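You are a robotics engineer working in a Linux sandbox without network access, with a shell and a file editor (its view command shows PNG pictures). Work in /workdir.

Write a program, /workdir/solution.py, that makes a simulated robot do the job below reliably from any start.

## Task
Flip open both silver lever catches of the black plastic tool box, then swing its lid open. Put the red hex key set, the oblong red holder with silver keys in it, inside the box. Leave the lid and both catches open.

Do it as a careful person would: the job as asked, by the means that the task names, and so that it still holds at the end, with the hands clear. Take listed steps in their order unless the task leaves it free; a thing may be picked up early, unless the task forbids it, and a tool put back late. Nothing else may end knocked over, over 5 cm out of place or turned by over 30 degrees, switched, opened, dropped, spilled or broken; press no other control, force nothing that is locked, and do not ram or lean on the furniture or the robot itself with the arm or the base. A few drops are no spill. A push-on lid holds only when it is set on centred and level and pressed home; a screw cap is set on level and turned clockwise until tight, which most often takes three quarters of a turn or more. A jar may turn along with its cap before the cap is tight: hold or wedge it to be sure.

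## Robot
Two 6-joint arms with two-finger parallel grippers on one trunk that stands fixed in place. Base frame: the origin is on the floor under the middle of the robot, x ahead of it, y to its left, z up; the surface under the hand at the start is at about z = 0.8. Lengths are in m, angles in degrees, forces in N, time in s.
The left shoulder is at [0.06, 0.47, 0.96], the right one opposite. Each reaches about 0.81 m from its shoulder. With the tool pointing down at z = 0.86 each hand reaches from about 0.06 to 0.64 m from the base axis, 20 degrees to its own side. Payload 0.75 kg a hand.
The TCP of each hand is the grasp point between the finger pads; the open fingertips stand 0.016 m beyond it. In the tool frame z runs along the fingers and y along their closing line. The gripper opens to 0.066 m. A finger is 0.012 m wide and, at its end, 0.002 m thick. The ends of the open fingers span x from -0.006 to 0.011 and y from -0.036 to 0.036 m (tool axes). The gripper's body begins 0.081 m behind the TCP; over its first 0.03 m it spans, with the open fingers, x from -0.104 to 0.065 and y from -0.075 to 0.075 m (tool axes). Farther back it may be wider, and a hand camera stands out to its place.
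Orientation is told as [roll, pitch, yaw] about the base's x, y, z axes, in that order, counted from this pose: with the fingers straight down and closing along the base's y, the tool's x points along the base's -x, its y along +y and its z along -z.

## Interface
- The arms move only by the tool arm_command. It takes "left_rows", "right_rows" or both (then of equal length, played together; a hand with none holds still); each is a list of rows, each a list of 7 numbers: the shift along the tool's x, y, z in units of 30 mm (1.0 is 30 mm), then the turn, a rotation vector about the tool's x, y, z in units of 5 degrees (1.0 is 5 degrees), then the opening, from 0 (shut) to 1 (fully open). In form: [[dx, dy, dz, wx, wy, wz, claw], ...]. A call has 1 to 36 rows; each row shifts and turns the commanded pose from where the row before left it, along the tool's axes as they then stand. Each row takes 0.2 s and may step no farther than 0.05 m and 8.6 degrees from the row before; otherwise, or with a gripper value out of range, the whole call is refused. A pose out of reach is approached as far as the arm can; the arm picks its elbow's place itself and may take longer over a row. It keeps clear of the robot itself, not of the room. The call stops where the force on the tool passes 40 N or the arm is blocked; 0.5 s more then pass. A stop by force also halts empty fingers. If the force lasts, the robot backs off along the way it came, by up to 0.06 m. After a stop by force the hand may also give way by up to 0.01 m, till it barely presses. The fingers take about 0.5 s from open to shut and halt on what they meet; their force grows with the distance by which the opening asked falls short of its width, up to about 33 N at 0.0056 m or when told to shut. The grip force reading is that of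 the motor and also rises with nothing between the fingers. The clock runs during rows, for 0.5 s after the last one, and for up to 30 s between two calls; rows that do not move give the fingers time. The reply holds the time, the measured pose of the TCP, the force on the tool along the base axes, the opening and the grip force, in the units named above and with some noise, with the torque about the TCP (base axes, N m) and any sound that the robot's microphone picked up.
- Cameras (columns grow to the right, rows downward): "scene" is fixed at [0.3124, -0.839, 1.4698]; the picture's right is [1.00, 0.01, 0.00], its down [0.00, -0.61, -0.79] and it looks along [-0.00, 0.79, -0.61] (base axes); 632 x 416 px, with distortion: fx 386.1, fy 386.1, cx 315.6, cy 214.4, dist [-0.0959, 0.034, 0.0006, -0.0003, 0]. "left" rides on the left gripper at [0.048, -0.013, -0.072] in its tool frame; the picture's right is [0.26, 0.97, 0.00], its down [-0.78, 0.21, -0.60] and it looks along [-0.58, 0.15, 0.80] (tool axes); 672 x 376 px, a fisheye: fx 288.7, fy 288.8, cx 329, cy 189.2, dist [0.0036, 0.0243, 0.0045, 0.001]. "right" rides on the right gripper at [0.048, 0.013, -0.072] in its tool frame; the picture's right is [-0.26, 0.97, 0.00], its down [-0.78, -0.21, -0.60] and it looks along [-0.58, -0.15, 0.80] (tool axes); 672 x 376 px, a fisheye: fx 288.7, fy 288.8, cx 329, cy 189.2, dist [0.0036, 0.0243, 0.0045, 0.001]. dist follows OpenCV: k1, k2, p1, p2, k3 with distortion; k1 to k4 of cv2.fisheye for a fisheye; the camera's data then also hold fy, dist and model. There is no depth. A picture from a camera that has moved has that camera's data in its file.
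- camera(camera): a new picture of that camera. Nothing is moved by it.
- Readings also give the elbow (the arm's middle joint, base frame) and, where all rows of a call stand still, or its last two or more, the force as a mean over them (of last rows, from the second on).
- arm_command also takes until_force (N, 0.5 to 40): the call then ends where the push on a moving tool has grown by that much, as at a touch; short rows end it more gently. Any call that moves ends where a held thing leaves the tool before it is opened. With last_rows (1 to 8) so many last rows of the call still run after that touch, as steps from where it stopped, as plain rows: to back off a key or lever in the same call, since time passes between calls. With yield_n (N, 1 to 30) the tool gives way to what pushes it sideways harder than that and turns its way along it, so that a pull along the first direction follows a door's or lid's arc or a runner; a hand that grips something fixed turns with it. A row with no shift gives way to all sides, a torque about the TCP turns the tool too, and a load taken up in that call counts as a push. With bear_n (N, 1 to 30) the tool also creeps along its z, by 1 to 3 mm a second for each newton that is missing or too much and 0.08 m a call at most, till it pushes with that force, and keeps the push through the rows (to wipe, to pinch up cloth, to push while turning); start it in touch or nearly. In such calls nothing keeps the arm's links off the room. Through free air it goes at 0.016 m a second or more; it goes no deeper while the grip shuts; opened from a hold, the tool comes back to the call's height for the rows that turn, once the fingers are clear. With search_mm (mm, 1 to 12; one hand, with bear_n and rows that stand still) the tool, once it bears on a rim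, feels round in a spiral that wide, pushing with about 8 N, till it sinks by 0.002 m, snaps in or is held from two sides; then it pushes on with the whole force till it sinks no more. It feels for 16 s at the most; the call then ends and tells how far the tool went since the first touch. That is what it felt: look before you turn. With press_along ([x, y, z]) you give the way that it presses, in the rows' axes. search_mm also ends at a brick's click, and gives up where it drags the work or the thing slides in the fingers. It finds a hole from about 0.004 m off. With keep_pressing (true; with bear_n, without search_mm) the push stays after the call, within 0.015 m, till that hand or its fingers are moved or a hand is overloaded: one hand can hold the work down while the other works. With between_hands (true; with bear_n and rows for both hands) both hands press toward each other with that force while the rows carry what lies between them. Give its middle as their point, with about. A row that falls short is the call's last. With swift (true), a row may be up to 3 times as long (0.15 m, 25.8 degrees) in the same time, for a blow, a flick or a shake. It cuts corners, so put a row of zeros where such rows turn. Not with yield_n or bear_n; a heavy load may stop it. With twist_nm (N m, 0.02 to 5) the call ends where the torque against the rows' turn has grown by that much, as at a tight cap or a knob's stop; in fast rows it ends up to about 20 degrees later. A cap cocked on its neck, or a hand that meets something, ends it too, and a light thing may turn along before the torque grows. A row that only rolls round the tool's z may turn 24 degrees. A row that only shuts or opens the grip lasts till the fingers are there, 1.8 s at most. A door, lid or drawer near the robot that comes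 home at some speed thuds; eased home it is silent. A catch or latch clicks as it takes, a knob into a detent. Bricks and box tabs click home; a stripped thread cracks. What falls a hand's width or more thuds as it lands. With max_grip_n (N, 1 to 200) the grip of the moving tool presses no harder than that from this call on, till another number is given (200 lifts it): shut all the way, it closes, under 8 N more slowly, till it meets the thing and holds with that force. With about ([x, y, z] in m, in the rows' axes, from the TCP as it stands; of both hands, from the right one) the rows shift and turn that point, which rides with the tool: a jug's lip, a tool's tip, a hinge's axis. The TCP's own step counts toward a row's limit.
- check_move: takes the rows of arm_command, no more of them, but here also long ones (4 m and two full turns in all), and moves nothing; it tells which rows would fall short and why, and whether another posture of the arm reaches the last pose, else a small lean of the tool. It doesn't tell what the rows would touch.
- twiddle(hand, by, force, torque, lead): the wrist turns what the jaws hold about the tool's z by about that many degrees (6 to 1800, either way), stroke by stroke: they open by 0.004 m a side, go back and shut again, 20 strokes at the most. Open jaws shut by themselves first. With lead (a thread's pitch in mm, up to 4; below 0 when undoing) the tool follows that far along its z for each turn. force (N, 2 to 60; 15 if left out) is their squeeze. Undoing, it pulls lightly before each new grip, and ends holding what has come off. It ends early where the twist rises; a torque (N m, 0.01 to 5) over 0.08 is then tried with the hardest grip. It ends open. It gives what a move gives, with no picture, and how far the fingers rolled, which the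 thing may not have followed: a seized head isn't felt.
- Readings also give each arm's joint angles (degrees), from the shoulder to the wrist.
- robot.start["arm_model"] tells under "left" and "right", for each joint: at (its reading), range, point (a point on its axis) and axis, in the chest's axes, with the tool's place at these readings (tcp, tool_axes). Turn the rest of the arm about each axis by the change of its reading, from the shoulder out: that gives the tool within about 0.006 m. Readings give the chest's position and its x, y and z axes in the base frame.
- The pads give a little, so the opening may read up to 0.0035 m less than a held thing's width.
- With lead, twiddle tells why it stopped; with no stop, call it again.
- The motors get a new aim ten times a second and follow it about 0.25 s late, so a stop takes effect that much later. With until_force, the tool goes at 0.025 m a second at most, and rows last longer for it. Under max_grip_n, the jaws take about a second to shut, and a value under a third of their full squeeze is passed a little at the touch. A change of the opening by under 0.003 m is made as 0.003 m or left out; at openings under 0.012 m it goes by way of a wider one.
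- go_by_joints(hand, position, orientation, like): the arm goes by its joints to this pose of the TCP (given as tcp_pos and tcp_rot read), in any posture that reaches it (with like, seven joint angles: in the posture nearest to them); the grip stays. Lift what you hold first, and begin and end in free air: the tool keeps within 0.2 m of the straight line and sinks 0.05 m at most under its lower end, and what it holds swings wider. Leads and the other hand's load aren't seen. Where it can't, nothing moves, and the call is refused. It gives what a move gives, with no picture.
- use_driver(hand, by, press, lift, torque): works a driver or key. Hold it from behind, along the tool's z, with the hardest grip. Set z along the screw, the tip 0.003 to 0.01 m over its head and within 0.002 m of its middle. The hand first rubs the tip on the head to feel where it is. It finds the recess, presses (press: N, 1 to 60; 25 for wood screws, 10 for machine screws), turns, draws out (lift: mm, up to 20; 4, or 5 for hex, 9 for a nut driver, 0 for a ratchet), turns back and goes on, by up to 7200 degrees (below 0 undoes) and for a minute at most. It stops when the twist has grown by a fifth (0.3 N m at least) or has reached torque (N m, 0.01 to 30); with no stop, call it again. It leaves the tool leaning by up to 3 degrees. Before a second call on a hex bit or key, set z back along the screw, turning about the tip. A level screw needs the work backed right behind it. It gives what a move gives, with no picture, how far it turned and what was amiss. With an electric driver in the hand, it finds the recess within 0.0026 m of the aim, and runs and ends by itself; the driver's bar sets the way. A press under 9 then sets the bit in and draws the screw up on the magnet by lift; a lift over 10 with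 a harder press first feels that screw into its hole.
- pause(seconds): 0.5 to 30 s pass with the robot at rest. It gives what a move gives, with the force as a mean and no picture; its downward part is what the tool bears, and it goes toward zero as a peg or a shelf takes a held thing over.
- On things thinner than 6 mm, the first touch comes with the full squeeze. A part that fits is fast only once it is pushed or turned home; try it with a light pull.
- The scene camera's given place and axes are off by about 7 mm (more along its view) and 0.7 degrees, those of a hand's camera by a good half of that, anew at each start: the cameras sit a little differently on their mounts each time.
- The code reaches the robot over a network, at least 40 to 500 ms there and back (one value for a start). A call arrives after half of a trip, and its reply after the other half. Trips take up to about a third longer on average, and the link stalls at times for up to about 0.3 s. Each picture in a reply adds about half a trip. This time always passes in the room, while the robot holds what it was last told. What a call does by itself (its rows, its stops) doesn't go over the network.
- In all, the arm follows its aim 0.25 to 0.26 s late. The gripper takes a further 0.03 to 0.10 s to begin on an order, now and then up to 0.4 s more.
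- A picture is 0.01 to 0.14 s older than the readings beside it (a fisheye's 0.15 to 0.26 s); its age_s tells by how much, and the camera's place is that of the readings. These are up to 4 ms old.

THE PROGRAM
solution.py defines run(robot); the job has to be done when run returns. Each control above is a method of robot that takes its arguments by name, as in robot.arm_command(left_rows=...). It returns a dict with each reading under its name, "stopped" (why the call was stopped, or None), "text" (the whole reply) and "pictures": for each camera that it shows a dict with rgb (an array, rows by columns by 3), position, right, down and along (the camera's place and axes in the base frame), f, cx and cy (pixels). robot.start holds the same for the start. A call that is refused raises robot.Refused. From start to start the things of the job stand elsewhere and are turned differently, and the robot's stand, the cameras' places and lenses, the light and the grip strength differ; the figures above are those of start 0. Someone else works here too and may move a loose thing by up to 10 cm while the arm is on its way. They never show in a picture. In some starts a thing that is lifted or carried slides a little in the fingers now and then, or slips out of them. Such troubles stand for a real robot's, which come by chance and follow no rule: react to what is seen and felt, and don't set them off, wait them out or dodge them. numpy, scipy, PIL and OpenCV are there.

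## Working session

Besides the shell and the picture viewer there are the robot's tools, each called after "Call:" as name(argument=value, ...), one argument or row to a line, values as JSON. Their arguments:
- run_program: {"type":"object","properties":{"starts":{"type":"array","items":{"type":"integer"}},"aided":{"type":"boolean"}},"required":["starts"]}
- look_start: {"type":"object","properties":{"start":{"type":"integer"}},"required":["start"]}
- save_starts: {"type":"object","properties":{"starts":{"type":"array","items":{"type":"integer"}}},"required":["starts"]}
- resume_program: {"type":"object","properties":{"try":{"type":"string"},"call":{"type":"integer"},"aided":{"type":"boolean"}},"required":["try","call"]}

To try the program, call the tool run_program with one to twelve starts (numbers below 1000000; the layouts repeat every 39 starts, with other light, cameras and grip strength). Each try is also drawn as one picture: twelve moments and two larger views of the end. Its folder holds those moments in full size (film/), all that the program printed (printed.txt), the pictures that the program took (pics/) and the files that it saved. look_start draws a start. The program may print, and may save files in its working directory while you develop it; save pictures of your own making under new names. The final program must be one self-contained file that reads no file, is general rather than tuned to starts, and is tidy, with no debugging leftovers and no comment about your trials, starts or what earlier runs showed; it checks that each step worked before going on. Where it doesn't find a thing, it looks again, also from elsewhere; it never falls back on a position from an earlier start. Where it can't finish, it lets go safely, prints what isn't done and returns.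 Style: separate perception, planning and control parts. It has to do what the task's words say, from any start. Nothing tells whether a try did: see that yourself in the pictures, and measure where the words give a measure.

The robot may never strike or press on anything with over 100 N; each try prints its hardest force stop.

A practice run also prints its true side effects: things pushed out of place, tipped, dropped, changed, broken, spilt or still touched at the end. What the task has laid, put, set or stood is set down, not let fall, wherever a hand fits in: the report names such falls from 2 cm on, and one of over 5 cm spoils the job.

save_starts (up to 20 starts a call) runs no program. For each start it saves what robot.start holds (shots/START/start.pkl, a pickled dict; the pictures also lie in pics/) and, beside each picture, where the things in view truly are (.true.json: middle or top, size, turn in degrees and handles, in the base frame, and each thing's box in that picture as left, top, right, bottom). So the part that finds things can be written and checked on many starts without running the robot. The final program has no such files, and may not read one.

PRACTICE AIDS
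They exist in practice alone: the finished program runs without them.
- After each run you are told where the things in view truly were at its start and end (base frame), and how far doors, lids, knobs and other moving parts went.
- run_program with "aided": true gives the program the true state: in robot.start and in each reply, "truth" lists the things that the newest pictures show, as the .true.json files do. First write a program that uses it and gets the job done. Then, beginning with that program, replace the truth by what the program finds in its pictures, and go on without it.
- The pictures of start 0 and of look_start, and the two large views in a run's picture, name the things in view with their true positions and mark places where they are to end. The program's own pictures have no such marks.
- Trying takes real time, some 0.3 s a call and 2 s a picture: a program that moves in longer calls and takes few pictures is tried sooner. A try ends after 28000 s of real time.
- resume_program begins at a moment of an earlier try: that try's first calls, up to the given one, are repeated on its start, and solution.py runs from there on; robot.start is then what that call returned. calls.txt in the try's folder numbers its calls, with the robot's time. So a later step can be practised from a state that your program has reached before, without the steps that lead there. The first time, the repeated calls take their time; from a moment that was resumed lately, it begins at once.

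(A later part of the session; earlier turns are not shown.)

```bash
cd /workdir && ls && wc -l src/* && cat dev/mk.sh dev/sum.sh && dev/sum.sh 22
```

```text
dev
old
pics
runs
shots
solution.py
src
start0
view
  124 src/a_head.py
  237 src/b_cam.py
  164 src/c_box.py
  137 src/d_keys.py
  152 src/e_plan.py
  153 src/f_ctl.py
  311 src/g_job.py
 1278 total
#!/bin/bash
cd /workdir; if [ "$1" = final ]; then cat src/[a-g]_*.py > solution.py; else cat src/[a-g]_*.py dev/dbg.py > solution.py; fi; python3 -c "import ast;ast.parse(open('solution.py').read())"
#!/bin/bash
# sum.sh RUN: one summary per start
python3 - "$@" <<'P'
import sys,glob,re,pickle,numpy as np
for d in sorted(glob.glob(f'/workdir/runs/{int(sys.argv[1]):03d}_start*'),key=lambda d:int(d.split('start')[1])):
    t=open(d+'/printed.txt').read();out=[];q=[]
    for l in t.split('\n'):
        if l.startswith('Step'): out.append(l.split()[3 if 'open' in l else 1][:5])
        elif l.startswith(('Setback','Not done','Traceback')): out.append('<'+l[:70]+'>')
        elif l.startswith('survey'):
            m=re.search(r"'lid': (\d+).*'right': (\d+).*'left': (\d+).*R=(\S+) L=(\S+) lid=(\S+) box=\[(\S+?),(\S+?),\d+\],(\S+)",l)
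            if m:
                g=[float(x) for x in m.groups()];q.append(g[6:]);bad=abs(g[1]-g[3])>12 or abs(g[2]-g[4])>12 or abs(g[0]-g[5])>5
                out.append(f"({m[4]},{m[5]}|{np.hypot(g[6]-q[0][0],g[7]-q[0][1]):.0f}mm{g[8]-q[0][2]:+.0f}{' SAW '+str(g[:3]) if bad else ''})")
    lo=sorted((float(l.split()[4]),l.split()[1],l.split()[2][:8]) for l in t.split('\n') if l.startswith('look'))[:2]
    print(d.split('start')[1],' '.join(out),'minq',*[f'{a}@{b}{c}' for a,b,c in lo])
P
1 (0,0|0mm+0) right (0,0|0mm+0) (80,0|6mm+0) left (80,80|5mm-1) lid (80,80|8mm-1) put (80,80|8mm-1) minq 0.4@6reach_be 0.41@4open_cat
2 (0,0|0mm+0) right (0,0|0mm+0) (80,0|3mm+0) left (80,80|6mm-1) lid (80,80|9mm-1) put (80,80|9mm-1) minq 0.49@6reach_be 0.51@20lay_keys
5 (0,0|0mm+0) right (0,0|0mm+0) (80,0|4mm+0) left (80,80|9mm-1) lid (80,80|11mm-1) put (80,80|11mm-1) minq 0.37@4open_cat 0.48@10reach_be
6 (0,0|0mm+0) right (0,0|0mm+0) (80,0|2mm+0) left (80,80|5mm-1) lid (80,80|9mm-1) put (80,80|9mm-1) minq 0.41@7reach_be 0.45@5open_cat
```

```bash
cd /workdir && cat src/a_head.py src/b_cam.py src/c_box.py
```

```text
"""Open the tool box (both catches, then the lid) and lay the hex key set inside it.

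The arms' readings are good to some millimetres but are off by several degrees, so all work
is guided by wire models fitted to the pictures: the fingers tell how a hand's camera sits on
its mount, and the box tells where the hand truly is.
"""
import collections
import functools
import itertools
from dataclasses import dataclass, replace

import cv2
import numpy as np
from scipy.optimize import least_squares
from scipy.spatial.transform import Rotation

X, Y, Z = np.eye(3)
BENCH_Z = 0.80
WORK_AREA = np.array([[0.15, -0.70], [0.75, 0.45]])

# The arms; the gripper is told in tool axes.
SIDE = {"right": -1, "left": 1}
SHOULDER, WRIST_REACH, WRIST_BEHIND_TCP = np.array([0.06, 0.47, 0.96]), 0.58, 0.20
FULL_GAP = 0.066
FINGERTIP = np.array([0.0, 0.0, 0.016])
WRIST_JOINT, WRIST_DOWN, WRIST_UP = 5, [40, -5, 0, 100, 0, 90, 40], [25, -20, 0, 145, -55, -55, 30]

# The box, in its own frame: the origin is under its middle, x points from the catches to the hinge.
HALF_DEPTH, HALF_LENGTH, RIM_Z, TOP_Z = 0.0625, 0.17, 0.0705, 0.110
HINGE = np.array([0.064, 0.0, 0.070])
LID_OPEN = 105.0
LIP_X, LIP_HALF_WIDTH, LIP_Z = -0.074, 0.035, (0.074, 0.080)
CATCH_Y = {"right": -0.095, "left": 0.095}
CATCH_X, CATCH_Z, CATCH_HALF_WIDTH = (-0.0763, -0.0733, -0.064), (0.0375, 0.0839, 0.0885), 0.018
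CATCH_PIVOT = np.array([-0.067, 0.0, 0.041])
CATCH_OPEN = 80.0
FLOOR_Z = 0.004

# The hex key set's red holder: length, width, height.
KEYS_SIZE = np.array([0.102, 0.033, 0.027])


class Setback(Exception):
    """A step went wrong; the hands withdraw and the job goes on from what is then seen."""


# ======================================================================================
# Geometry
# ======================================================================================

def turn(axis, degrees):
    return Rotation.from_rotvec(np.radians(degrees) * np.asarray(axis, float)).as_matrix()


def from_rotvec(vector):
    return Rotation.from_rotvec(vector).as_matrix()


def to_rotvec(matrix):
    return Rotation.from_matrix(matrix).as_rotvec()


def tool_axes(roll=0.0, pitch=0.0, yaw=0.0):
    """The tool's axes (as columns) for an orientation as the robot tells it."""
    return turn(Z, yaw) @ turn(Y, pitch) @ turn(X, roll) @ np.diag([-1.0, 1.0, -1.0])


def tool_angles(axes):
    return Rotation.from_matrix(axes @ tool_axes()).as_euler("xyz", degrees=True)


def unit(vectors):
    return vectors / (np.linalg.norm(vectors, axis=-1, keepdims=True) + 1e-12)


def wrap(degrees, period=360.0):
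    return (degrees + period / 2) % period - period / 2


def grid(*ranges):
    return np.array(list(itertools.product(*ranges)), float)


@dataclass(frozen=True)
class Pose:
    """A rigid placement: position p and axes R (as columns)."""
    p: np.ndarray
    R: np.ndarray

    @staticmethod
    def upright(x, y, z, yaw):
        return Pose(np.array([x, y, z], float), turn(Z, yaw))

    @staticmethod
    def about(point, rotation):
        return Pose(point - rotation @ point, rotation)

    @property
    def yaw(self):
        return float(np.degrees(np.arctan2(self.R[1, 0], self.R[0, 0])))

    def __matmul__(self, other):
        return Pose(self.p + self.R @ other.p, self.R @ other.R)

    def __call__(self, points):
        return np.asarray(points) @ self.R.T + self.p

    def inverse(self):
        return Pose(-self.R.T @ self.p, self.R.T)

    def shifted(self, shift):
        return Pose(self.p + shift, self.R)

    def nudged(self, change, centre):
        """Turned by the rotation vector change[:3] about centre, then shifted by change[3:]."""
        return (Pose.about(centre, from_rotvec(change[:3])) @ self).shifted(change[3:])

    def change_to(self, other):
        """The change that nudges this pose, about its own position, onto the other."""
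        return np.r_[to_rotvec(other.R @ self.R.T), other.p - self.p]


IDENTITY = Pose(np.zeros(3), np.eye(3))


# ======================================================================================
# Perception: cameras and edge matching
# ======================================================================================

class Lens:
    """Maps between points in a camera's frame and its pixels."""

    def __init__(self, picture):
        self.focal = np.array([picture["f"], picture.get("fy", picture["f"])], float)
        self.centre = np.array([picture["cx"], picture["cy"]], float)
        self.dist = np.array(picture.get("dist", np.zeros(5)), float)
        self.fisheye = picture.get("model") == "fisheye"

    def project(self, points):
        """Pixels of the points; those outside the field of view land far off the picture."""
        k = self.dist
        side = np.hypot(points[..., 0], points[..., 1]) + 1e-12
        angle = np.arctan2(side, points[..., 2])
        if self.fisheye:
            a2 = angle ** 2
            scale = angle * (1 + a2 * (k[0] + a2 * (k[1] + a2 * (k[2] + a2 * k[3])))) / side
            flat = points[..., :2] * scale[..., None]
        else:
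            depth = np.maximum(points[..., 2], 1e-6)
            x, y = points[..., 0] / depth, points[..., 1] / depth
            r2 = x * x + y * y
            scale = 1 + r2 * (k[0] + r2 * (k[1] + r2 * k[4]))
            flat = np.stack([x * scale + 2 * k[2] * x * y + k[3] * (r2 + 2 * x * x),
                             y * scale + k[2] * (r2 + 2 * y * y) + 2 * k[3] * x * y], -1)
        inside = angle < (1.7 if self.fisheye else 1.0)
        return np.where(inside[..., None], flat * self.focal + self.centre, -1e4)

    def rays(self, pixels):
        """Directions in which the pixels look."""
        flat = np.asarray(pixels, float)[:, None]
        matrix = np.array([[self.focal[0], 0, self.centre[0]], [0, self.focal[1], self.centre[1]], [0, 0, 1]])
        undistort = cv2.fisheye.undistortPoints if self.fisheye else cv2.undistortPoints
        return np.c_[undistort(flat, matrix, self.dist)[:, 0], np.ones(len(flat))]

    def field(self, shape):
        """True where the picture is lit by the lens."""
        rows, columns = np.indices(shape)
        radius = np.hypot((columns - self.centre[0]) / self.focal[0], (rows - self.centre[1]) / self.focal[1])
        return radius < (1.12 if self.fisheye else np.inf)


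@dataclass(frozen=True)
class View:
    """A picture with the camera's pose; clear is 1 where neither fingers nor the lens's rim hide the room."""
    rgb: np.ndarray
    shade: np.ndarray
    clear: np.ndarray
    lens: Lens
    pose: Pose

    @staticmethod
    def of(picture):
        rgb = np.asarray(picture["rgb"], np.uint8)[..., :3]
        lens = Lens(picture)
        u, _, vt = np.linalg.svd(np.array([picture["right"], picture["down"], picture["along"]], float).T)
        shade = np.log(cv2.GaussianBlur(rgb.astype(np.float32).mean(2), (0, 0), 0.9) + 20)
        return View(rgb, shade, lens.field(shade.shape).astype(np.float32), lens,
                    Pose(np.array(picture["position"], float), u @ vt))

    def pixels(self, points):
        return self.lens.project((points - self.pose.p) @ self.pose.R)

    def sees(self, pixels):
        return sample(self.clear, pixels) > 0.99

    def seen_from(self, frame):
        """The same view with the camera's pose told in another frame."""
        return replace(self, pose=frame.inverse() @ self.pose)


def sample(image, pixels):
    """Interpolated values of the image at the pixels; zero off the picture."""
    flat = pixels.reshape(-1, 2).astype(np.float32)
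    padded = np.zeros((len(flat) // 1024 + 1, 1024, 2), np.float32)
    padded.reshape(-1, 2)[:len(flat)] = flat
    values = cv2.remap(image, padded, None, cv2.INTER_LINEAR)
    return values.reshape(-1, *image.shape[2:])[:len(flat)].reshape(pixels.shape[:-1] + image.shape[2:])


# What the picture does across an edge, going outward from the face that is seen.
BRIGHTENS, DARKENS, CHANGES, DARK_LINE = 1, -1, 0, 2


@dataclass(frozen=True)
class Outline:
    """Points on the edges that a camera should see, with their direction, outward side and look."""
    points: np.ndarray
    tangents: np.ndarray
    outward: np.ndarray
    looks: np.ndarray

    def where(self, keep):
        return Outline(self.points[keep], self.tangents[keep], self.outward[keep], self.looks[keep])

    def visible_in(self, view):
        return self.where(view.sees(view.pixels(self.points)))

    def project(self, view):
        """The points' pixels and the outward normals of the edges there."""
        pixels = view.pixels(self.points)
        along = view.pixels(self.points + 1e-4 * self.tangents) - pixels
        normals = unit(along[:, ::-1] * [1, -1])
        side = ((view.pixels(self.points + 1e-4 * self.outward) - pixels) * normals).sum(1)
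        return pixels, normals * np.where(side < 0, -1, 1)[:, None]


def match_edges(view, outline, spread):
    """For each point: how far along its normal a fitting edge lies (pixels), and how well it fits (0 to 1)."""
    pixels, normals = outline.project(view)
    steps = np.arange(-2.5 * spread - 3, 2.5 * spread + 3.01, 0.5)
    across = pixels[:, None] + steps[None, :, None] * normals[:, None]
    along = (normals[:, ::-1] * [1, -1])[:, None]
    profile = sum(sample(view.shade, across + k * along) for k in (-2, 0, 2)) / 3
    rise = profile[:, 5:-3] - profile[:, 3:-5]
    dip = np.minimum(profile[:, :-8], profile[:, 8:]) - profile[:, 4:-4]
    looks = outline.looks[:, None]
    strength = np.select([looks == CHANGES, looks == DARK_LINE], [abs(rise), dip], rise * looks).clip(0)
    before, here, after = strength[:, :-2], strength[:, 1:-1], strength[:, 2:]
    peak = (here >= before) & (here > after) & view.sees(across[:, 5:-5])
    offset = steps[5:-5] + peak * 0.25 * (before - after) / np.minimum(before - 2 * here + after, -1e-6)
    weight = peak * here ** 2 / (here ** 2 + 0.08 ** 2) * np.exp(-0.5 * (offset / spread) ** 2)
    best = weight.argmax(1)[:, None]
    return np.take_along_axis(offset, best, 1)[:, 0], np.take_along_axis(weight, best, 1)[:, 0]


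def rough_changes(view, outline, changes, centre, count):
    """Of the candidate changes of the camera's pose, the few distinct ones that best line up the outline."""
    outline = outline.where(abs(outline.looks) == 1)
    normals = outline.project(view)[1] * outline.looks[:, None]
    slope = np.dstack(np.gradient(cv2.GaussianBlur(view.shade, (0, 0), 2.5))[::-1]) * view.clear[..., None]
    rotations = Rotation.from_rotvec(changes[:, :3]).as_matrix()
    pixels = view.pixels((outline.points - centre - changes[:, None, 3:]) @ rotations + centre)
    scores = np.tanh((sample(slope, pixels) * normals).sum(-1) / 0.04).sum(1)
    chosen = []
    for index in np.argsort(-scores)[:300]:
        if all(np.median(np.linalg.norm(pixels[index] - pixels[other], axis=1)) > 7 for other in chosen):
            chosen.append(index)
    return changes[chosen[:count]]


@dataclass(frozen=True)
class Fit:
    """A camera's pose in a model's frame, with the share and the number of edge points that agree."""
    pose: Pose
    quality: float
    support: float

    @property
    def merit(self):
        return self.quality * self.support


def fit_camera(view, outline_from, change, centre, doubt, spreads=(6, 5, 4, 3, 2, 2, 1.5, 1.5)):
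    """Move the camera till a model's edges lie on the picture's.

    outline_from gives the model's outline for a camera position; change is the first guess of the
    move (see Pose.nudged) and doubt the standard error of the view's pose in the same six terms.
    """
    def moved(by):
        return replace(view, pose=view.pose.nudged(by, centre))

    stiffness = 1 / np.asarray(doubt) ** 2
    for spread in spreads:
        current = moved(change)
        outline = outline_from(current.pose.p).visible_in(current)
        if len(outline.points) < 12:
            return Fit(view.pose, 0.0, 0.0)
        offset, weight = match_edges(current, outline, spread)
        pixels, normals = outline.project(current)
        jacobian = np.stack([((moved(change + 1e-5 * axis).pixels(outline.points) - pixels) * normals).sum(1) / 1e-5
                             for axis in np.eye(6)], 1)
        weighted = jacobian.T * weight / spread ** 2
        change = change + np.linalg.solve(weighted @ jacobian + np.diag(stiffness),
                                          weighted @ offset - stiffness * change)
    return Fit(moved(change).pose, float(weight.mean()), float(weight.sum()))


def pose_doubt(degrees, metres):
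    return np.r_[[np.radians(degrees)] * 3, [metres] * 3]


def spaced(start, end, count):
    start, end = np.asarray(start, float), np.asarray(end, float)
    return start + ((np.arange(count) + 0.5) / count)[:, None] * (end - start)


# ======================================================================================
# Perception: the fingers
# ======================================================================================

def finger_outline():
    """The edges near the tips of the open fingers, in the tool's frame."""
    edges = []
    for side in (-1, 1):
        inner = side * FULL_GAP / 2
        back, front = [-0.002, inner, 0.016], [0.0077, inner, 0.016]
        edges += [(back, [-0.0096, inner, -0.025], -X, 18),
                  (back, front, Z, 8),
                  ([0.0077, inner + side * 0.001, 0.016], [0.018, inner + side * 0.012, -0.025], side * Y, 18)]
    return Outline(np.vstack([spaced(a, b, n) for a, b, _, n in edges]),
                   np.vstack([[unit(np.subtract(b, a))] * n for a, b, _, n in edges]),
                   np.vstack([[out] * n for _, _, out, n in edges]),
                   np.full(sum(edge[3] for edge in edges), BRIGHTENS))


def fit_mount(views, nominal):
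    """The camera's pose on the tool, from pictures in which the open fingers stand before a light ground."""
    view = replace(views[0], shade=np.max([v.shade for v in views], axis=0), pose=nominal)
    outline = finger_outline()
    span = np.arange(-0.012, 0.0121, 0.0015)
    changes = grid([0], [0], [0], span, span, 1.3 * span)
    fits = [fit_camera(view, lambda eye: outline, change, nominal.p, pose_doubt(0.3, 0.004), (4, 3, 2, 2, 1.5, 1.5))
            for change in rough_changes(view, outline, changes, nominal.p, 3)]
    return max(fits, key=lambda fit: fit.support)


def clear_of_fingers(view, mount, gap, loaded):
    """The view's clear part without the fingers, which stand gap apart, and without their load."""
    sections = [(0.016, -0.002, 0.0077, 0.001), (-0.010, -0.007, 0.0143, 0.008), (-0.038, -0.013, 0.022, 0.017),
                (-0.050, -0.016, 0.030, 0.020), (-0.064, -0.020, 0.031, 0.024), (-0.082, -0.022, 0.026, 0.030)]
    solids = [[[x, side * (gap / 2 + y), z] for z, x0, x1, thick in pair for x in (x0, x1) for y in (0, thick)]
              for side in (-1, 1) for pair in zip(sections, sections[1:])]
    if loaded:
        solids.append(grid(np.linspace(-0.065, 0.065, 7), (-0.019, 0.019), (-0.005, 0.027)))
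    covered = np.zeros(view.shade.shape, np.uint8)
    for corners in solids:
        pixels = view.lens.project(mount.inverse()(corners))
        pixels = pixels[pixels[:, 0] > -1e3]
        if len(pixels) > 2:
            cv2.fillConvexPoly(covered, cv2.convexHull(np.int32(pixels)), 1)
    return view.clear * (1 - cv2.dilate(covered, np.ones((11, 11), np.uint8)))

# ======================================================================================
# Perception: the box
# ======================================================================================

def lid_pose(degrees):
    return Pose.about(HINGE, turn(Y, degrees))


def catch_pose(degrees):
    return Pose.about(CATCH_PIVOT, turn(-Y, degrees))


@dataclass(frozen=True)
class Block:
    """A solid of the box's model: its edges look one way with one face in sight, another way with both."""
    part: str
    pose: Pose
    low: tuple
    high: tuple
    spacing: float
    rim_look: int
    top_crease_look: int = CHANGES

    def distances(self, points):
        """How far outside the block each point is; below zero inside it."""
        local = self.pose.inverse()(points)
        beyond = np.maximum(self.low - local, local - self.high)
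        return np.linalg.norm(beyond.clip(0), axis=1) + beyond.max(1).clip(max=0)

    def hides(self, points, eye):
        origin, rays = self.pose.inverse()(eye), (points - eye) @ self.pose.R + 1e-12
        a, b = (np.add(self.low, 3e-4) - origin) / rays, (np.add(self.high, -3e-4) - origin) / rays
        enter, leave = np.minimum(a, b).max(1), np.maximum(a, b).min(1)
        return (enter < leave) & (enter < 1) & (leave > 0)

    def edge_points(self):
        """For each point on an edge: the point, the edge's direction, the normals of its two faces, its two looks."""
        middle, half = np.add(self.low, self.high) / 2, np.subtract(self.high, self.low) / 2
        for (along, first, second), s, t in itertools.product(((X, Z, Y), (Y, Z, X), (Z, X, Y)), (-1, 1), (-1, 1)):
            face, other = s * first, t * second
            centre = middle + half * (face + other)
            crease_look = self.top_crease_look if face[2] > 0 else CHANGES
            for point in spaced(centre - half * along, centre + half * along, int(2 * half @ along / self.spacing)):
                yield (self.pose(point), *(self.pose.R @ v for v in (along, face, other)), self.rim_look, crease_look)


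def box_blocks(lid, catches):
    d, l, w = HALF_DEPTH, HALF_LENGTH, LIP_HALF_WIDTH
    if lid == 0:
        yield Block("shell", IDENTITY, (-d, -l, 0), (d, l, TOP_Z), 0.008, BRIGHTENS, DARKENS)
    else:
        yield Block("shell", IDENTITY, (-d, -l, 0), (d, l, RIM_Z), 0.008, BRIGHTENS)
        yield Block("shell", lid_pose(lid), (-d, -l, RIM_Z), (d, l, TOP_Z), 0.008, BRIGHTENS)
    yield Block("lip", lid_pose(lid), (LIP_X, -w, LIP_Z[0]), (-d, w, LIP_Z[1]), 0.0085, CHANGES)
    for name, angle in catches.items():
        (front, back, hook), (bottom, under_hook, top) = CATCH_X, CATCH_Z
        y0, y1 = CATCH_Y[name] - CATCH_HALF_WIDTH, CATCH_Y[name] + CATCH_HALF_WIDTH
        look = DARKENS if angle == 0 else CHANGES
        yield Block(name, catch_pose(angle), (front, y0, bottom), (back, y1, top), 0.004, look)
        yield Block(name, catch_pose(angle), (back, y0, under_hook), (hook, y1, top), 0.004, look)


def seam_points():
    """The dark line under the shut lid, told like the points on a block's edges."""
    d, l = HALF_DEPTH, HALF_LENGTH
    for start, end, face in (([-d, -l], [-d, l], -X), ([-d, -l], [d, -l], -Y), ([-d, l], [d, l], Y)):
        for point in spaced(start, end, int(np.linalg.norm(np.subtract(end, start)) / 0.008)):
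            yield np.r_[point, RIM_Z], np.cross(face, Z), face, face, DARK_LINE, DARK_LINE


class BoxModel:
    """The box's solids and edges, with its lid and catches at the given angles."""

    def __init__(self, lid=0, right=0, left=0):
        self.height = TOP_Z if lid == 0 else RIM_Z
        self.blocks = list(box_blocks(lid, {"right": right, "left": left}))
        rows = [(*row, "shell") for row in seam_points()] if lid == 0 else []
        for block in self.blocks:
            edges = list(block.edge_points())
            points = np.array([row[0] for row in edges])
            free = np.all([other.distances(points) > 1e-4 for other in self.blocks if other is not block], axis=0)
            rows += [(*row, block.part) for row in itertools.compress(edges, free)]
        (self.points, self.tangents, self.faces, self.others,
         self.rim_looks, self.crease_looks, self.parts) = map(np.array, zip(*rows))

    def outline(self, eye, part=None):
        """The edges that can be seen from eye, of all parts or of the named one."""
        sight = unit(self.points - eye)
        face_seen, other_seen = ((sight * normal).sum(1) < -0.03 for normal in (self.faces, self.others))
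        keep = (face_seen | other_seen) & ~np.any([block.hides(self.points, eye) for block in self.blocks], axis=0)
        outward = np.where(face_seen[:, None], self.others, self.faces)
        looks = np.where(face_seen & other_seen, self.crease_looks, self.rim_looks)
        return Outline(self.points, self.tangents, outward, looks).where(keep & (part is None or self.parts == part))

    def clearance(self, points):
        return float(np.min([block.distances(points) for block in self.blocks]))


box_model = functools.lru_cache(maxsize=256)(BoxModel)


def box_candidates(view, height, count=5):
    """Places on the bench, catches toward the robot, where a dark block of the box's plan and this height stands out."""
    cell = 0.005
    axis = np.arange(-0.6, 0.6, cell)
    cells = np.stack(np.meshgrid(axis, axis, [0.0], indexing="ij"), -1)[:, :, 0]
    halves = (round(HALF_DEPTH / cell), round(HALF_LENGTH / cell))
    blurred = cv2.GaussianBlur(view.shade, (0, 0), 1.2)
    found = []
    for yaw in range(-60, 61, 5):
        frame = Pose.upright(0.45, 0.0, BENCH_Z, yaw)
        sides = []
        for z in (0.0, height):
            pixels = view.pixels(frame(cells + z * Z))
            flat, seen = sample(blurred, pixels), view.sees(pixels)
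            for across in (0, 1):
                ahead, behind = (np.roll(flat, k, across) for k in (-2, 2))
                step = np.tanh((ahead - behind) / 0.5) * np.roll(seen, -2, across) * np.roll(seen, 2, across)
                length = 2 * halves[1 - across] + 1
                step = cv2.blur(step.astype(np.float32), (1, length) if across else (length, 1))
                sides += [s * np.roll(step, -s * halves[across], across) for s in (-1, 1)]
        score = np.sqrt(np.maximum(sides[:4], sides[4:]).clip(0) + 0.05).sum(0)
        score *= abs(frame(cells)[..., 0] - 0.48) < 0.28
        for i, j in np.argwhere((score == cv2.dilate(score, np.ones((15, 15)))) & (score > 0.8 * score.max())):
            found.append((score[i, j], Pose(frame(cells[i, j]), frame.R)))
    chosen = []
    for _, pose in sorted(found, key=lambda item: -item[0]):
        if all(np.linalg.norm(pose.p - other.p) > 0.025 or abs(pose.yaw - other.yaw) > 12 for other in chosen):
            chosen.append(pose)
        if len(chosen) == count:
            break
    return chosen


def fit_box(view, model, box, centre, degrees, metres):
    """The camera's pose in the frame of the box, which stands at about the pose box.

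    The view's pose may be off by so many degrees, turned about the point centre, and so many metres.
    """
    view, centre = view.seen_from(box), box.inverse()(centre)
    span = np.radians(degrees) * np.linspace(-2, 2, 9)
    shifts = metres * np.vstack([np.zeros(3), np.eye(3), -np.eye(3)])
    changes = np.array([np.r_[rotation, shift] for rotation in grid(span, span, span) for shift in shifts])
    outline = model.outline(view.pose.p)
    outline = outline.where(np.arange(len(outline.points)) % 2 == 0)
    starts = [np.zeros(6), *rough_changes(view, outline, changes, centre, 4)]
    fits = [fit_camera(view, model.outline, start, centre, pose_doubt(degrees, metres)) for start in starts]
    return max(fits, key=lambda fit: fit.merit)


def search_box(view, model, degrees, guesses=()):
    """Find the box anywhere in a view whose axes may be off by so many degrees."""
    return max((fit_box(view, model, box, view.pose.p, degrees, 0.012)
                for box in [*guesses, *box_candidates(view, model.height)]), key=lambda fit: fit.merit)


def catch_angle(view, name):
    """The angle at which the named catch best matches a view whose pose is told in the box's frame."""
    def agreement(angle):
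        outline = box_model(**{name: angle}).outline(view.pose.p, name).visible_in(view)
        return match_edges(view, outline, 2.0)[1].sum() / (len(outline.points) + 10) if len(outline.points) else 0.0

    return max(range(0, int(CATCH_OPEN) + 1, 10), key=agreement)
```

```bash
cd /workdir && cat src/d_keys.py src/e_plan.py src/f_ctl.py
```

```text
# ======================================================================================
# Perception: the hex key set
# ======================================================================================

@dataclass(frozen=True)
class Keys:
    """A sighting of the set. Its pose has the origin under its middle and x along its length."""
    pose: Pose
    misfit: float
    share_seen: float


def on_level(eye, rays, z):
    """Where rays from the eye meet the level z, as x and y."""
    return (eye + rays * ((z - eye[2]) / np.minimum(rays[:, 2:], -1e-3)))[:, :2]


def red_patches(view, z):
    """Groups of red pixels over the bench: their places on the level z, and whether each borders on a hidden part."""
    red, green, blue = cv2.GaussianBlur(view.rgb.astype(np.float32), (0, 0), 0.7).transpose(2, 0, 1)
    redness = (red - green - 0.7 * np.maximum(green - blue, 0)) / (red + green + blue + 60)
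    count, labels, stats, _ = cv2.connectedComponentsWithStats(np.uint8((redness > 0.10) & (view.clear > 0)))
    vivid = np.bincount(labels[redness > 0.14], minlength=count) >= 4
    rows, columns = np.nonzero((labels > 0) & vivid[labels])
    if len(rows) == 0:
        return
    spots = on_level(view.pose.p, view.lens.rays(np.c_[columns, rows]) @ view.pose.R.T, z)
    cut_off = cv2.erode(view.clear, np.ones((7, 7)), borderValue=0)[rows, columns] == 0
    near = ((spots > WORK_AREA[0]) & (spots < WORK_AREA[1])).all(1)
    spots, cut_off = spots[near], cut_off[near]
    cells = np.int32((spots - WORK_AREA[0]) / 0.003)
    plan = np.ones(np.int32((WORK_AREA[1] - WORK_AREA[0]) / 0.003) + 1, np.uint8)
    plan[tuple(cells.T)] = 0
    distance = 0.003 * cv2.distanceTransform(plan, cv2.DIST_L2, 3)
    sizes_told = set()
    for reach in (0.018, 0.010):
        groups = cv2.connectedComponents(np.uint8(distance < reach))[1][tuple(cells.T)]
        for group in np.unique(groups):
            members = groups == group
            if members.sum() >= 25 and members.sum() not in sizes_told:
                sizes_told.add(members.sum())
                yield spots[members], cut_off[members]


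def fit_keys(eye, spots, cut_off, floor):
    """Lay a block of the set's size on the floor so that its outline spans the red spots."""
    angles = np.radians(np.arange(0, 360, 15))
    directions = np.array([np.cos(angles), np.sin(angles)])
    reaches = spots @ directions
    extent = reaches.max(0)
    whole = ~((reaches > extent - 0.003) & cut_off[:, None]).any(0)
    corners = grid((-0.5, 0.5), (-0.5, 0.5), (0, 1)) * KEYS_SIZE

    def misses(guess):
        x, y, rise, yaw = guess
        outline = on_level(eye, Pose.upright(x, y, floor + rise, yaw)(corners) - eye, floor + KEYS_SIZE[2] / 2)
        beyond = (outline @ directions).max(0) - extent
        return np.r_[np.where(whole, beyond, np.minimum(beyond, 0.05 * beyond)), 1.5 * rise]

    middle, _, slant = cv2.minAreaRect(np.float32(spots))
    best = min((least_squares(misses, [*middle, 0.0, slant + more], x_scale=[0.01, 0.01, 0.01, 10])
                for more in (0, 90)), key=lambda result: result.cost)
    x, y, _, yaw = best.x
    misfit = np.sqrt(2 * best.cost / max(whole.sum() - 4, 1))
    return Keys(Pose.upright(x, y, floor, yaw), float(misfit), float(whole.mean()))


def find_keys(view, floor):
    """The red thing in the view that is most like the set, or None."""
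    sightings = [fit_keys(view.pose.p, spots, cut_off, floor)
                 for spots, cut_off in red_patches(view, floor + KEYS_SIZE[2] / 2)]
    likely = [keys for keys in sightings if keys.share_seen > 0.4
              and keys.misfit < 0.003 + 3 * np.linalg.norm(keys.pose.p - view.pose.p) / view.lens.focal[0]]
    return min(likely, key=lambda keys: keys.misfit, default=None)


# ======================================================================================
# Perception: what the sightings tell together
# ======================================================================================

def arm_jacobian(arm, angles):
    """How the tool turns and shifts with each joint, from the arm's model and its joint angles."""
    chain, axes, points = IDENTITY, [], []
    for point, axis, at, angle in zip(arm["point"], arm["axis"], arm["at"], angles):
        axes.append(chain.R @ axis)
        points.append(chain(point))
        chain = chain @ Pose.about(np.array(point), turn(axis, angle - at))
    return np.hstack([axes, np.cross(axes, chain(arm["tcp"]) - points)]).T


class Estimate:
    """A Kalman filter over the box's x, y and heading and the errors of both arms' joint readings."""

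    JOINTS = {"right": slice(3, 10), "left": slice(10, 17)}
    JOINT_DOUBT = np.tile(np.radians([0.8, 0.8, 0.0, 0.8, 3.0, 2.0, 3.0]), 2)
    DRIFT = np.r_[0.0015, 0.0015, np.radians(0.4), 0.1 * JOINT_DOUBT]

    def __init__(self):
        self.state = np.zeros(17)
        self.covariance = np.diag(np.r_[np.zeros(3), self.JOINT_DOUBT] ** 2)
        self.box_known = False

    @property
    def box(self):
        return Pose.upright(*self.state[:2], BENCH_Z, np.degrees(self.state[2]))

    def joint_errors(self, name):
        return self.state[self.JOINTS[name]]

    def _place_box(self, box):
        self.state[:3] = *box.p[:2], np.radians(box.yaw)
        self.covariance[:3] = self.covariance[:, :3] = 0
        self.covariance[:3, :3] = np.diag([0.1, 0.1, 0.5]) ** 2
        self.box_known = True

    def _compare(self, name, felt, jacobian, in_box):
        seen = self.box @ in_box
        slope = np.zeros((6, 17))
        slope[:, self.JOINTS[name]] = jacobian
        slope[3:5, :2] = -np.eye(2)
        slope[:, 2] = -np.r_[Z, np.cross(Z, seen.p - self.box.p)]
        spread = slope @ self.covariance @ slope.T + np.diag(pose_doubt(1.0, 0.0045) ** 2)
        return felt.change_to(seen), slope, np.linalg.inv(spread)

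    def take_in(self, name, reading, jacobian, in_box):
        """The named hand, at this reading, saw itself at the pose in_box; a misfit too great means a moved box."""
        self.covariance += np.diag(self.DRIFT ** 2)
        felt = reading.nudged(jacobian @ self.joint_errors(name), reading.p)
        miss, slope, weight = self._compare(name, felt, jacobian, in_box)
        if not self.box_known or miss @ weight @ miss > 30:
            self._place_box(felt @ in_box.inverse())
            miss, slope, weight = self._compare(name, felt, jacobian, in_box)
        gain = self.covariance @ slope.T @ weight
        self.state += gain @ miss
        self.covariance -= gain @ slope @ self.covariance


# ======================================================================================
# Planning: poses of the tool, in the box's frame unless told otherwise
# ======================================================================================

def with_tip_at(point, axes):
    return Pose(np.asarray(point, float) - axes @ FINGERTIP, axes)


def backed_off(pose, distance):
    return pose.shifted(-distance * pose.R[:, 2])


def at_height(pose, z):
    return Pose(np.r_[pose.p[:2], z], pose.R)


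def rest_pose(side):
    """Where a hand waits, in the base frame."""
    return Pose(np.array([0.30, side * 0.33, 1.07]), tool_axes())


def overview_pose(side):
    """The hand's camera has the whole box and both catches in sight."""
    return Pose(np.array([-0.16, side * 0.10, 0.20]), tool_axes(pitch=-18))


def inside_view_pose():
    """The right hand's camera has the floor of the open box in sight."""
    return Pose(np.array([-0.02, -0.17, 0.21]), tool_axes(pitch=10, yaw=90))


def press_pose(box, side):
    """The shut fingertips on the lid, in the base frame; the hand leans back as far as the arm's reach asks."""
    spot = box([-0.030, 0.0, TOP_Z])
    away = spot - SHOULDER * [1, side, 1]
    poses = [with_tip_at(spot, tool_axes(pitch=-lean, yaw=np.degrees(np.arctan2(away[1], away[0]))))
             for lean in range(20, 60, 5)]
    return min(poses, key=lambda pose: overreach(pose.shifted(0.05 * Z), side))


# To pry a catch, the hand comes in from the box's end. The right one dips enough to clear the hex key set,
# the left one, which reaches farther, little enough to keep its wrist bent.
PRY_GAP, PRY_SLANT, PRY_DIP = 0.038, 22, {"right": 36, "left": 28}


def sideways_axes(side, dip, twist=0.0):
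    """The tool points along the box's front, with its camera underneath; twist rolls it the way a catch opens."""
    lean = turn(X, side * dip) @ turn(Z, side * PRY_SLANT) @ turn(-Y, twist)
    along, closing = lean @ (-side * Y), lean @ (side * X)
    return np.stack([np.cross(closing, along), closing, along], 1)


def sideways_rest_pose(side):
    """Where a hand waits with its wrist bent up, in the base frame."""
    return Pose(np.array([0.32, side * 0.25, 1.04]), sideways_axes(side, 10))


def sideways_view_pose(name):
    return with_tip_at([-0.14, SIDE[name] * 0.185, 0.135], sideways_axes(SIDE[name], PRY_DIP[name] - 3))


def pry_pose(name, depth=0.012, x=-0.0675, z=0.055, twist=0.0, more_dip=0.0):
    """The inner fingertip in the gap behind the catch's plate, at x and z when it is in at its full depth."""
    side, dip = SIDE[name], PRY_DIP[name]
    axes = sideways_axes(side, dip + more_dip, twist)
    tip = [x, CATCH_Y[name] + side * (CATCH_HALF_WIDTH - depth), z + (0.012 - depth) * np.tan(np.radians(dip))]
    return with_tip_at(tip - side * PRY_GAP / 2 * axes[:, 1], axes)


def pry_twist(name):
    """The fingertip turns like a screwdriver between the box and the plate, which cracks the catch open."""
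    return [pry_pose(name, x=-0.068 - 1.2e-4 * twist, twist=twist) for twist in (5, 15, 25, 35, 45)]


def pry_swing(name):
    """Aims that lead the loose catch outward and down; they lie beyond the fingertip's way, as the arm is soft."""
    return [pry_pose(name, x=x, z=z, twist=twist, more_dip=more_dip) for x, z, twist, more_dip
            in ((-0.088, 0.060, 45, 0), (-0.094, 0.053, 35, 0), (-0.094, 0.041, 15, 3), (-0.092, 0.034, 0, 6))]


def over_catch(name):
    """The fingertip above the swung catch, far enough from its pivot to press it onto its stop."""
    return pry_pose(name, x=-0.094, z=0.060, more_dip=6)


def lid_hook(angle):
    """The fingertips under the lid's lip; they creep inward as it rises, so that it cannot slide off them."""
    tip = [-HALF_DEPTH - 0.004 + 0.007 * np.clip(angle / 40, 0, 1), 0.0, LIP_Z[0] - 0.007]
    return with_tip_at(lid_pose(angle)(tip), tool_axes(pitch=-60))


def gripper_hull():
    """Points all over the open gripper, in tool axes."""
    fingers = [[x, side * (FULL_GAP / 2 + 0.002 + 0.3 * back), FINGERTIP[2] - back]
               for back in np.linspace(0, 0.09, 7) for x in (-0.006 - 0.17 * back, 0.008 + 0.25 * back)
               for side in (-1, 1)]
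    body = grid(np.linspace(-0.104, 0.065, 9), np.linspace(-0.075, 0.075, 7), (-0.081, -0.111))
    mount = grid(np.linspace(-0.13, 0.065, 9), (-0.035, 0.0, 0.035), (-0.14, -0.17))
    return np.vstack([fingers, body, mount])


def overreach(pose, side):
    """How far the wrist would be beyond easy reach at this pose, told in the base frame."""
    return max(0.0, np.linalg.norm(backed_off(pose, WRIST_BEHIND_TCP).p - SHOULDER * [1, side, 1]) - WRIST_REACH)


@dataclass(frozen=True)
class Grasp:
    """A way to take the set across its width: the tool's turn from the set's heading, its tilt and lean, its offset."""
    half_turns: int
    tilt: float
    lean: float
    offset: float

    def on(self, keys):
        """The tool's pose on a set that lies at this pose."""
        heading = Pose(keys.p, turn(Z, keys.yaw + 180 * self.half_turns))
        return heading @ with_tip_at([self.offset, 0.0, 0.009], tool_axes(self.lean, self.tilt))

    def holding(self, x, y, z, yaw):
        """The tool's pose with the set, which squares itself to the pads, held level at this place."""
        return replace(self, half_turns=0, lean=0.0).on(Pose.upright(x, y, z, yaw))

    def beside_box(self):
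        """The set is higher than the rim, and the camera sees the box past it."""
        return self.holding(-0.03, -HALF_LENGTH - 0.11, RIM_Z + 0.035, 30)

    def inside_box(self, height=FLOOR_Z):
        return self.holding(0.0, -0.075, height, 90)


def choose_grasp(keys, box, model):
    """The plainest grasp for the right hand that keeps clear of the box and within the arm's range."""
    hull = gripper_hull()

    def cost(grasp):
        pose = grasp.on(keys)
        room = min(model.clearance(box.inverse()(pose.shifted(rise * Z)(hull))) for rise in (0.0, 0.04))
        return (max(0.0, 0.022 - room) + overreach(pose.shifted(0.06 * Z), SIDE["right"])
                + 2e-4 * (abs(grasp.tilt) + 2 * abs(grasp.lean)) + 0.2 * abs(grasp.offset)
                + 2e-5 * abs(wrap(keys.yaw + 180 * grasp.half_turns - 45)))

    return min((Grasp(*choice) for choice in itertools.product((0, 1), (0, -15, 10), (0, -10, 10), (0, -0.012, 0.012))
                if abs(wrap(keys.yaw + 180 * choice[0] - 35)) < 115), key=cost)


def search_poses():
    """Poses of the right hand, in the base frame, from which its camera covers the bench within its reach."""
    return [Pose(np.array([x, y, 1.06]), tool_axes(pitch=20))
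            for x, y in ((0.36, -0.37), (0.44, -0.46), (0.44, -0.28), (0.30, -0.52), (0.32, -0.15))]


# ======================================================================================
# Control: the hands
# ======================================================================================

class Rig:
    """The robot with its latest readings."""

    def __init__(self, robot):
        self.robot = robot
        self.readings = dict(robot.start)
        self.estimate = Estimate()
        self.hands = {name: Hand(self, name) for name in SIDE}

    def move(self, control, **arguments):
        """Call a control that moves an arm; where the move falls short, the hands' aims are their readings again."""
        try:
            reply = control(**arguments)
            self.readings.update(reply)
            trouble = reply["stopped"] or ("out of reach" in reply["text"] and "a pose is out of reach")
        except self.robot.Refused as refusal:
            trouble = str(refusal)
        if trouble:
            for hand in self.hands.values():
                hand.aim = hand.reading
            raise Setback(trouble)

    def view(self, camera):
        return View.of(self.robot.camera(camera=camera)["pictures"][camera])


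class Hand:
    """One arm. Its poses are true ones: the readings with their estimated error taken out."""

    def __init__(self, rig, name):
        self.rig, self.name, self.side = rig, name, SIDE[name]
        self.aim = self.reading
        self.opening = min(1.0, self.gap / FULL_GAP)
        self.first_view = View.of(rig.robot.start["pictures"][name])
        self.given_mount = self.reading.inverse() @ self.first_view.pose
        self.mount = self.given_mount
        self.local_error = np.zeros(6)

    def _read(self, key):
        return self.rig.readings[f"{self.name}_{key}"]

    @property
    def reading(self):
        return Pose(np.array(self._read("tcp_pos"), float), tool_axes(*self._read("tcp_rot")))

    @property
    def gap(self):
        return float(self._read("finger_gap"))

    @property
    def force(self):
        return np.array(self._read("contact_force"), float)

    @property
    def is_loaded(self):
        return self.opening == 0 and self.gap > 0.010

    @property
    def wrist_is_up(self):
        return self._read("joint angles")[WRIST_JOINT] < 0

    @property
    def jacobian(self):
        return arm_jacobian(self.rig.robot.start["arm_model"][self.name], self._read("joint angles"))

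    @property
    def error(self):
        return self.jacobian @ self.rig.estimate.joint_errors(self.name) + self.local_error

    def _to_true(self, read):
        return read.nudged(self.error, read.p)

    def _to_read(self, true):
        return true.nudged(-self.error, true.p)

    @property
    def pose(self):
        return self._to_true(self.reading)

    @property
    def target(self):
        """The true pose that the arm was last told to take."""
        return self._to_true(self.aim)

    def view(self):
        """A new picture, with the camera's true pose as far as it is known."""
        view = self.rig.view(self.name)
        clear = clear_of_fingers(view, self.mount, self.gap, self.is_loaded)
        return replace(view, pose=self.pose @ self.mount, clear=clear)

    def locate(self, camera_in_box):
        """Take in where the hand's camera is seen to be; what the joints' errors don't explain is kept as local."""
        estimate, in_box = self.rig.estimate, camera_in_box @ self.mount.inverse()
        estimate.take_in(self.name, self.reading, self.jacobian, in_box)
        self.local_error += self.reading.change_to(estimate.box @ in_box) - self.error

    def change_posture(self, pose, posture):
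        """Go by the joints, through free air, to the pose in about this posture."""
        self.local_error = np.zeros(6)
        self.aim = pose
        self.rig.move(self.rig.robot.go_by_joints, hand=self.name, position=pose.p.tolist(),
                      orientation=tool_angles(pose.R).tolist(), like=posture)

    def follow(self, poses, opening=None, step=0.03, rest=0):
        """Aim at one pose after the other, in rows of at most step, then stand still for some rows."""
        if opening is not None:
            self.opening = float(opening)
        rows = []
        for goal in map(self._to_read, poses):
            shift, spin = goal.p - self.aim.p, to_rotvec(self.aim.R.T @ goal.R)
            count = max(1, int(np.ceil(max(np.linalg.norm(shift) / step, np.degrees(np.linalg.norm(spin)) / 7))))
            for k in range(count):
                axes = self.aim.R @ from_rotvec(spin * k / count)
                rows.append([*(axes.T @ shift / count / 0.03).tolist(), *(np.degrees(spin) / count / 5).tolist()])
            self.aim = goal
        rows = [row + [self.opening] for row in rows + [[0.0] * 6] * rest]
        for first in range(0, len(rows), 36):
            self.rig.move(self.rig.robot.arm_command, **{f"{self.name}_rows": rows[first:first + 36]})

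    def push(self, shift):
        """Move the aim on, whether the hand follows or only presses harder."""
        self.follow([self.target.shifted(shift)], step=0.008)

    def bear(self, shift, force, lowest=0.0, tries=6):
        """Push on by one shift after the other till the tool bears down with the force, or is as low as lowest."""
        for _ in range(tries):
            if self.force[2] > force or self.pose.p[2] < lowest:
                return
            self.push(shift)

    def creep(self, goal, step=0.012, rest=0):
        """Go to the goal, aiming beyond it by as much as the soft arm now trails its aim."""
        self.follow([goal.shifted(np.clip(self.aim.p - self.reading.p, -0.035, 0.035))], step=step, rest=rest)

    def settle(self, goal, tolerance, tries=4):
        """Creep up to the goal till it is met within the tolerance, which may differ along x, y and z."""
        for _ in range(tries):
            if (abs(goal.p - self.pose.p) < tolerance).all():
                return
            self.creep(goal, rest=1)

    def relax(self):
        """Stop pressing on anything."""
        self.follow([self.pose], step=0.012)

    def set_gap(self, gap):
        self.follow([], gap / FULL_GAP, rest=3)
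```

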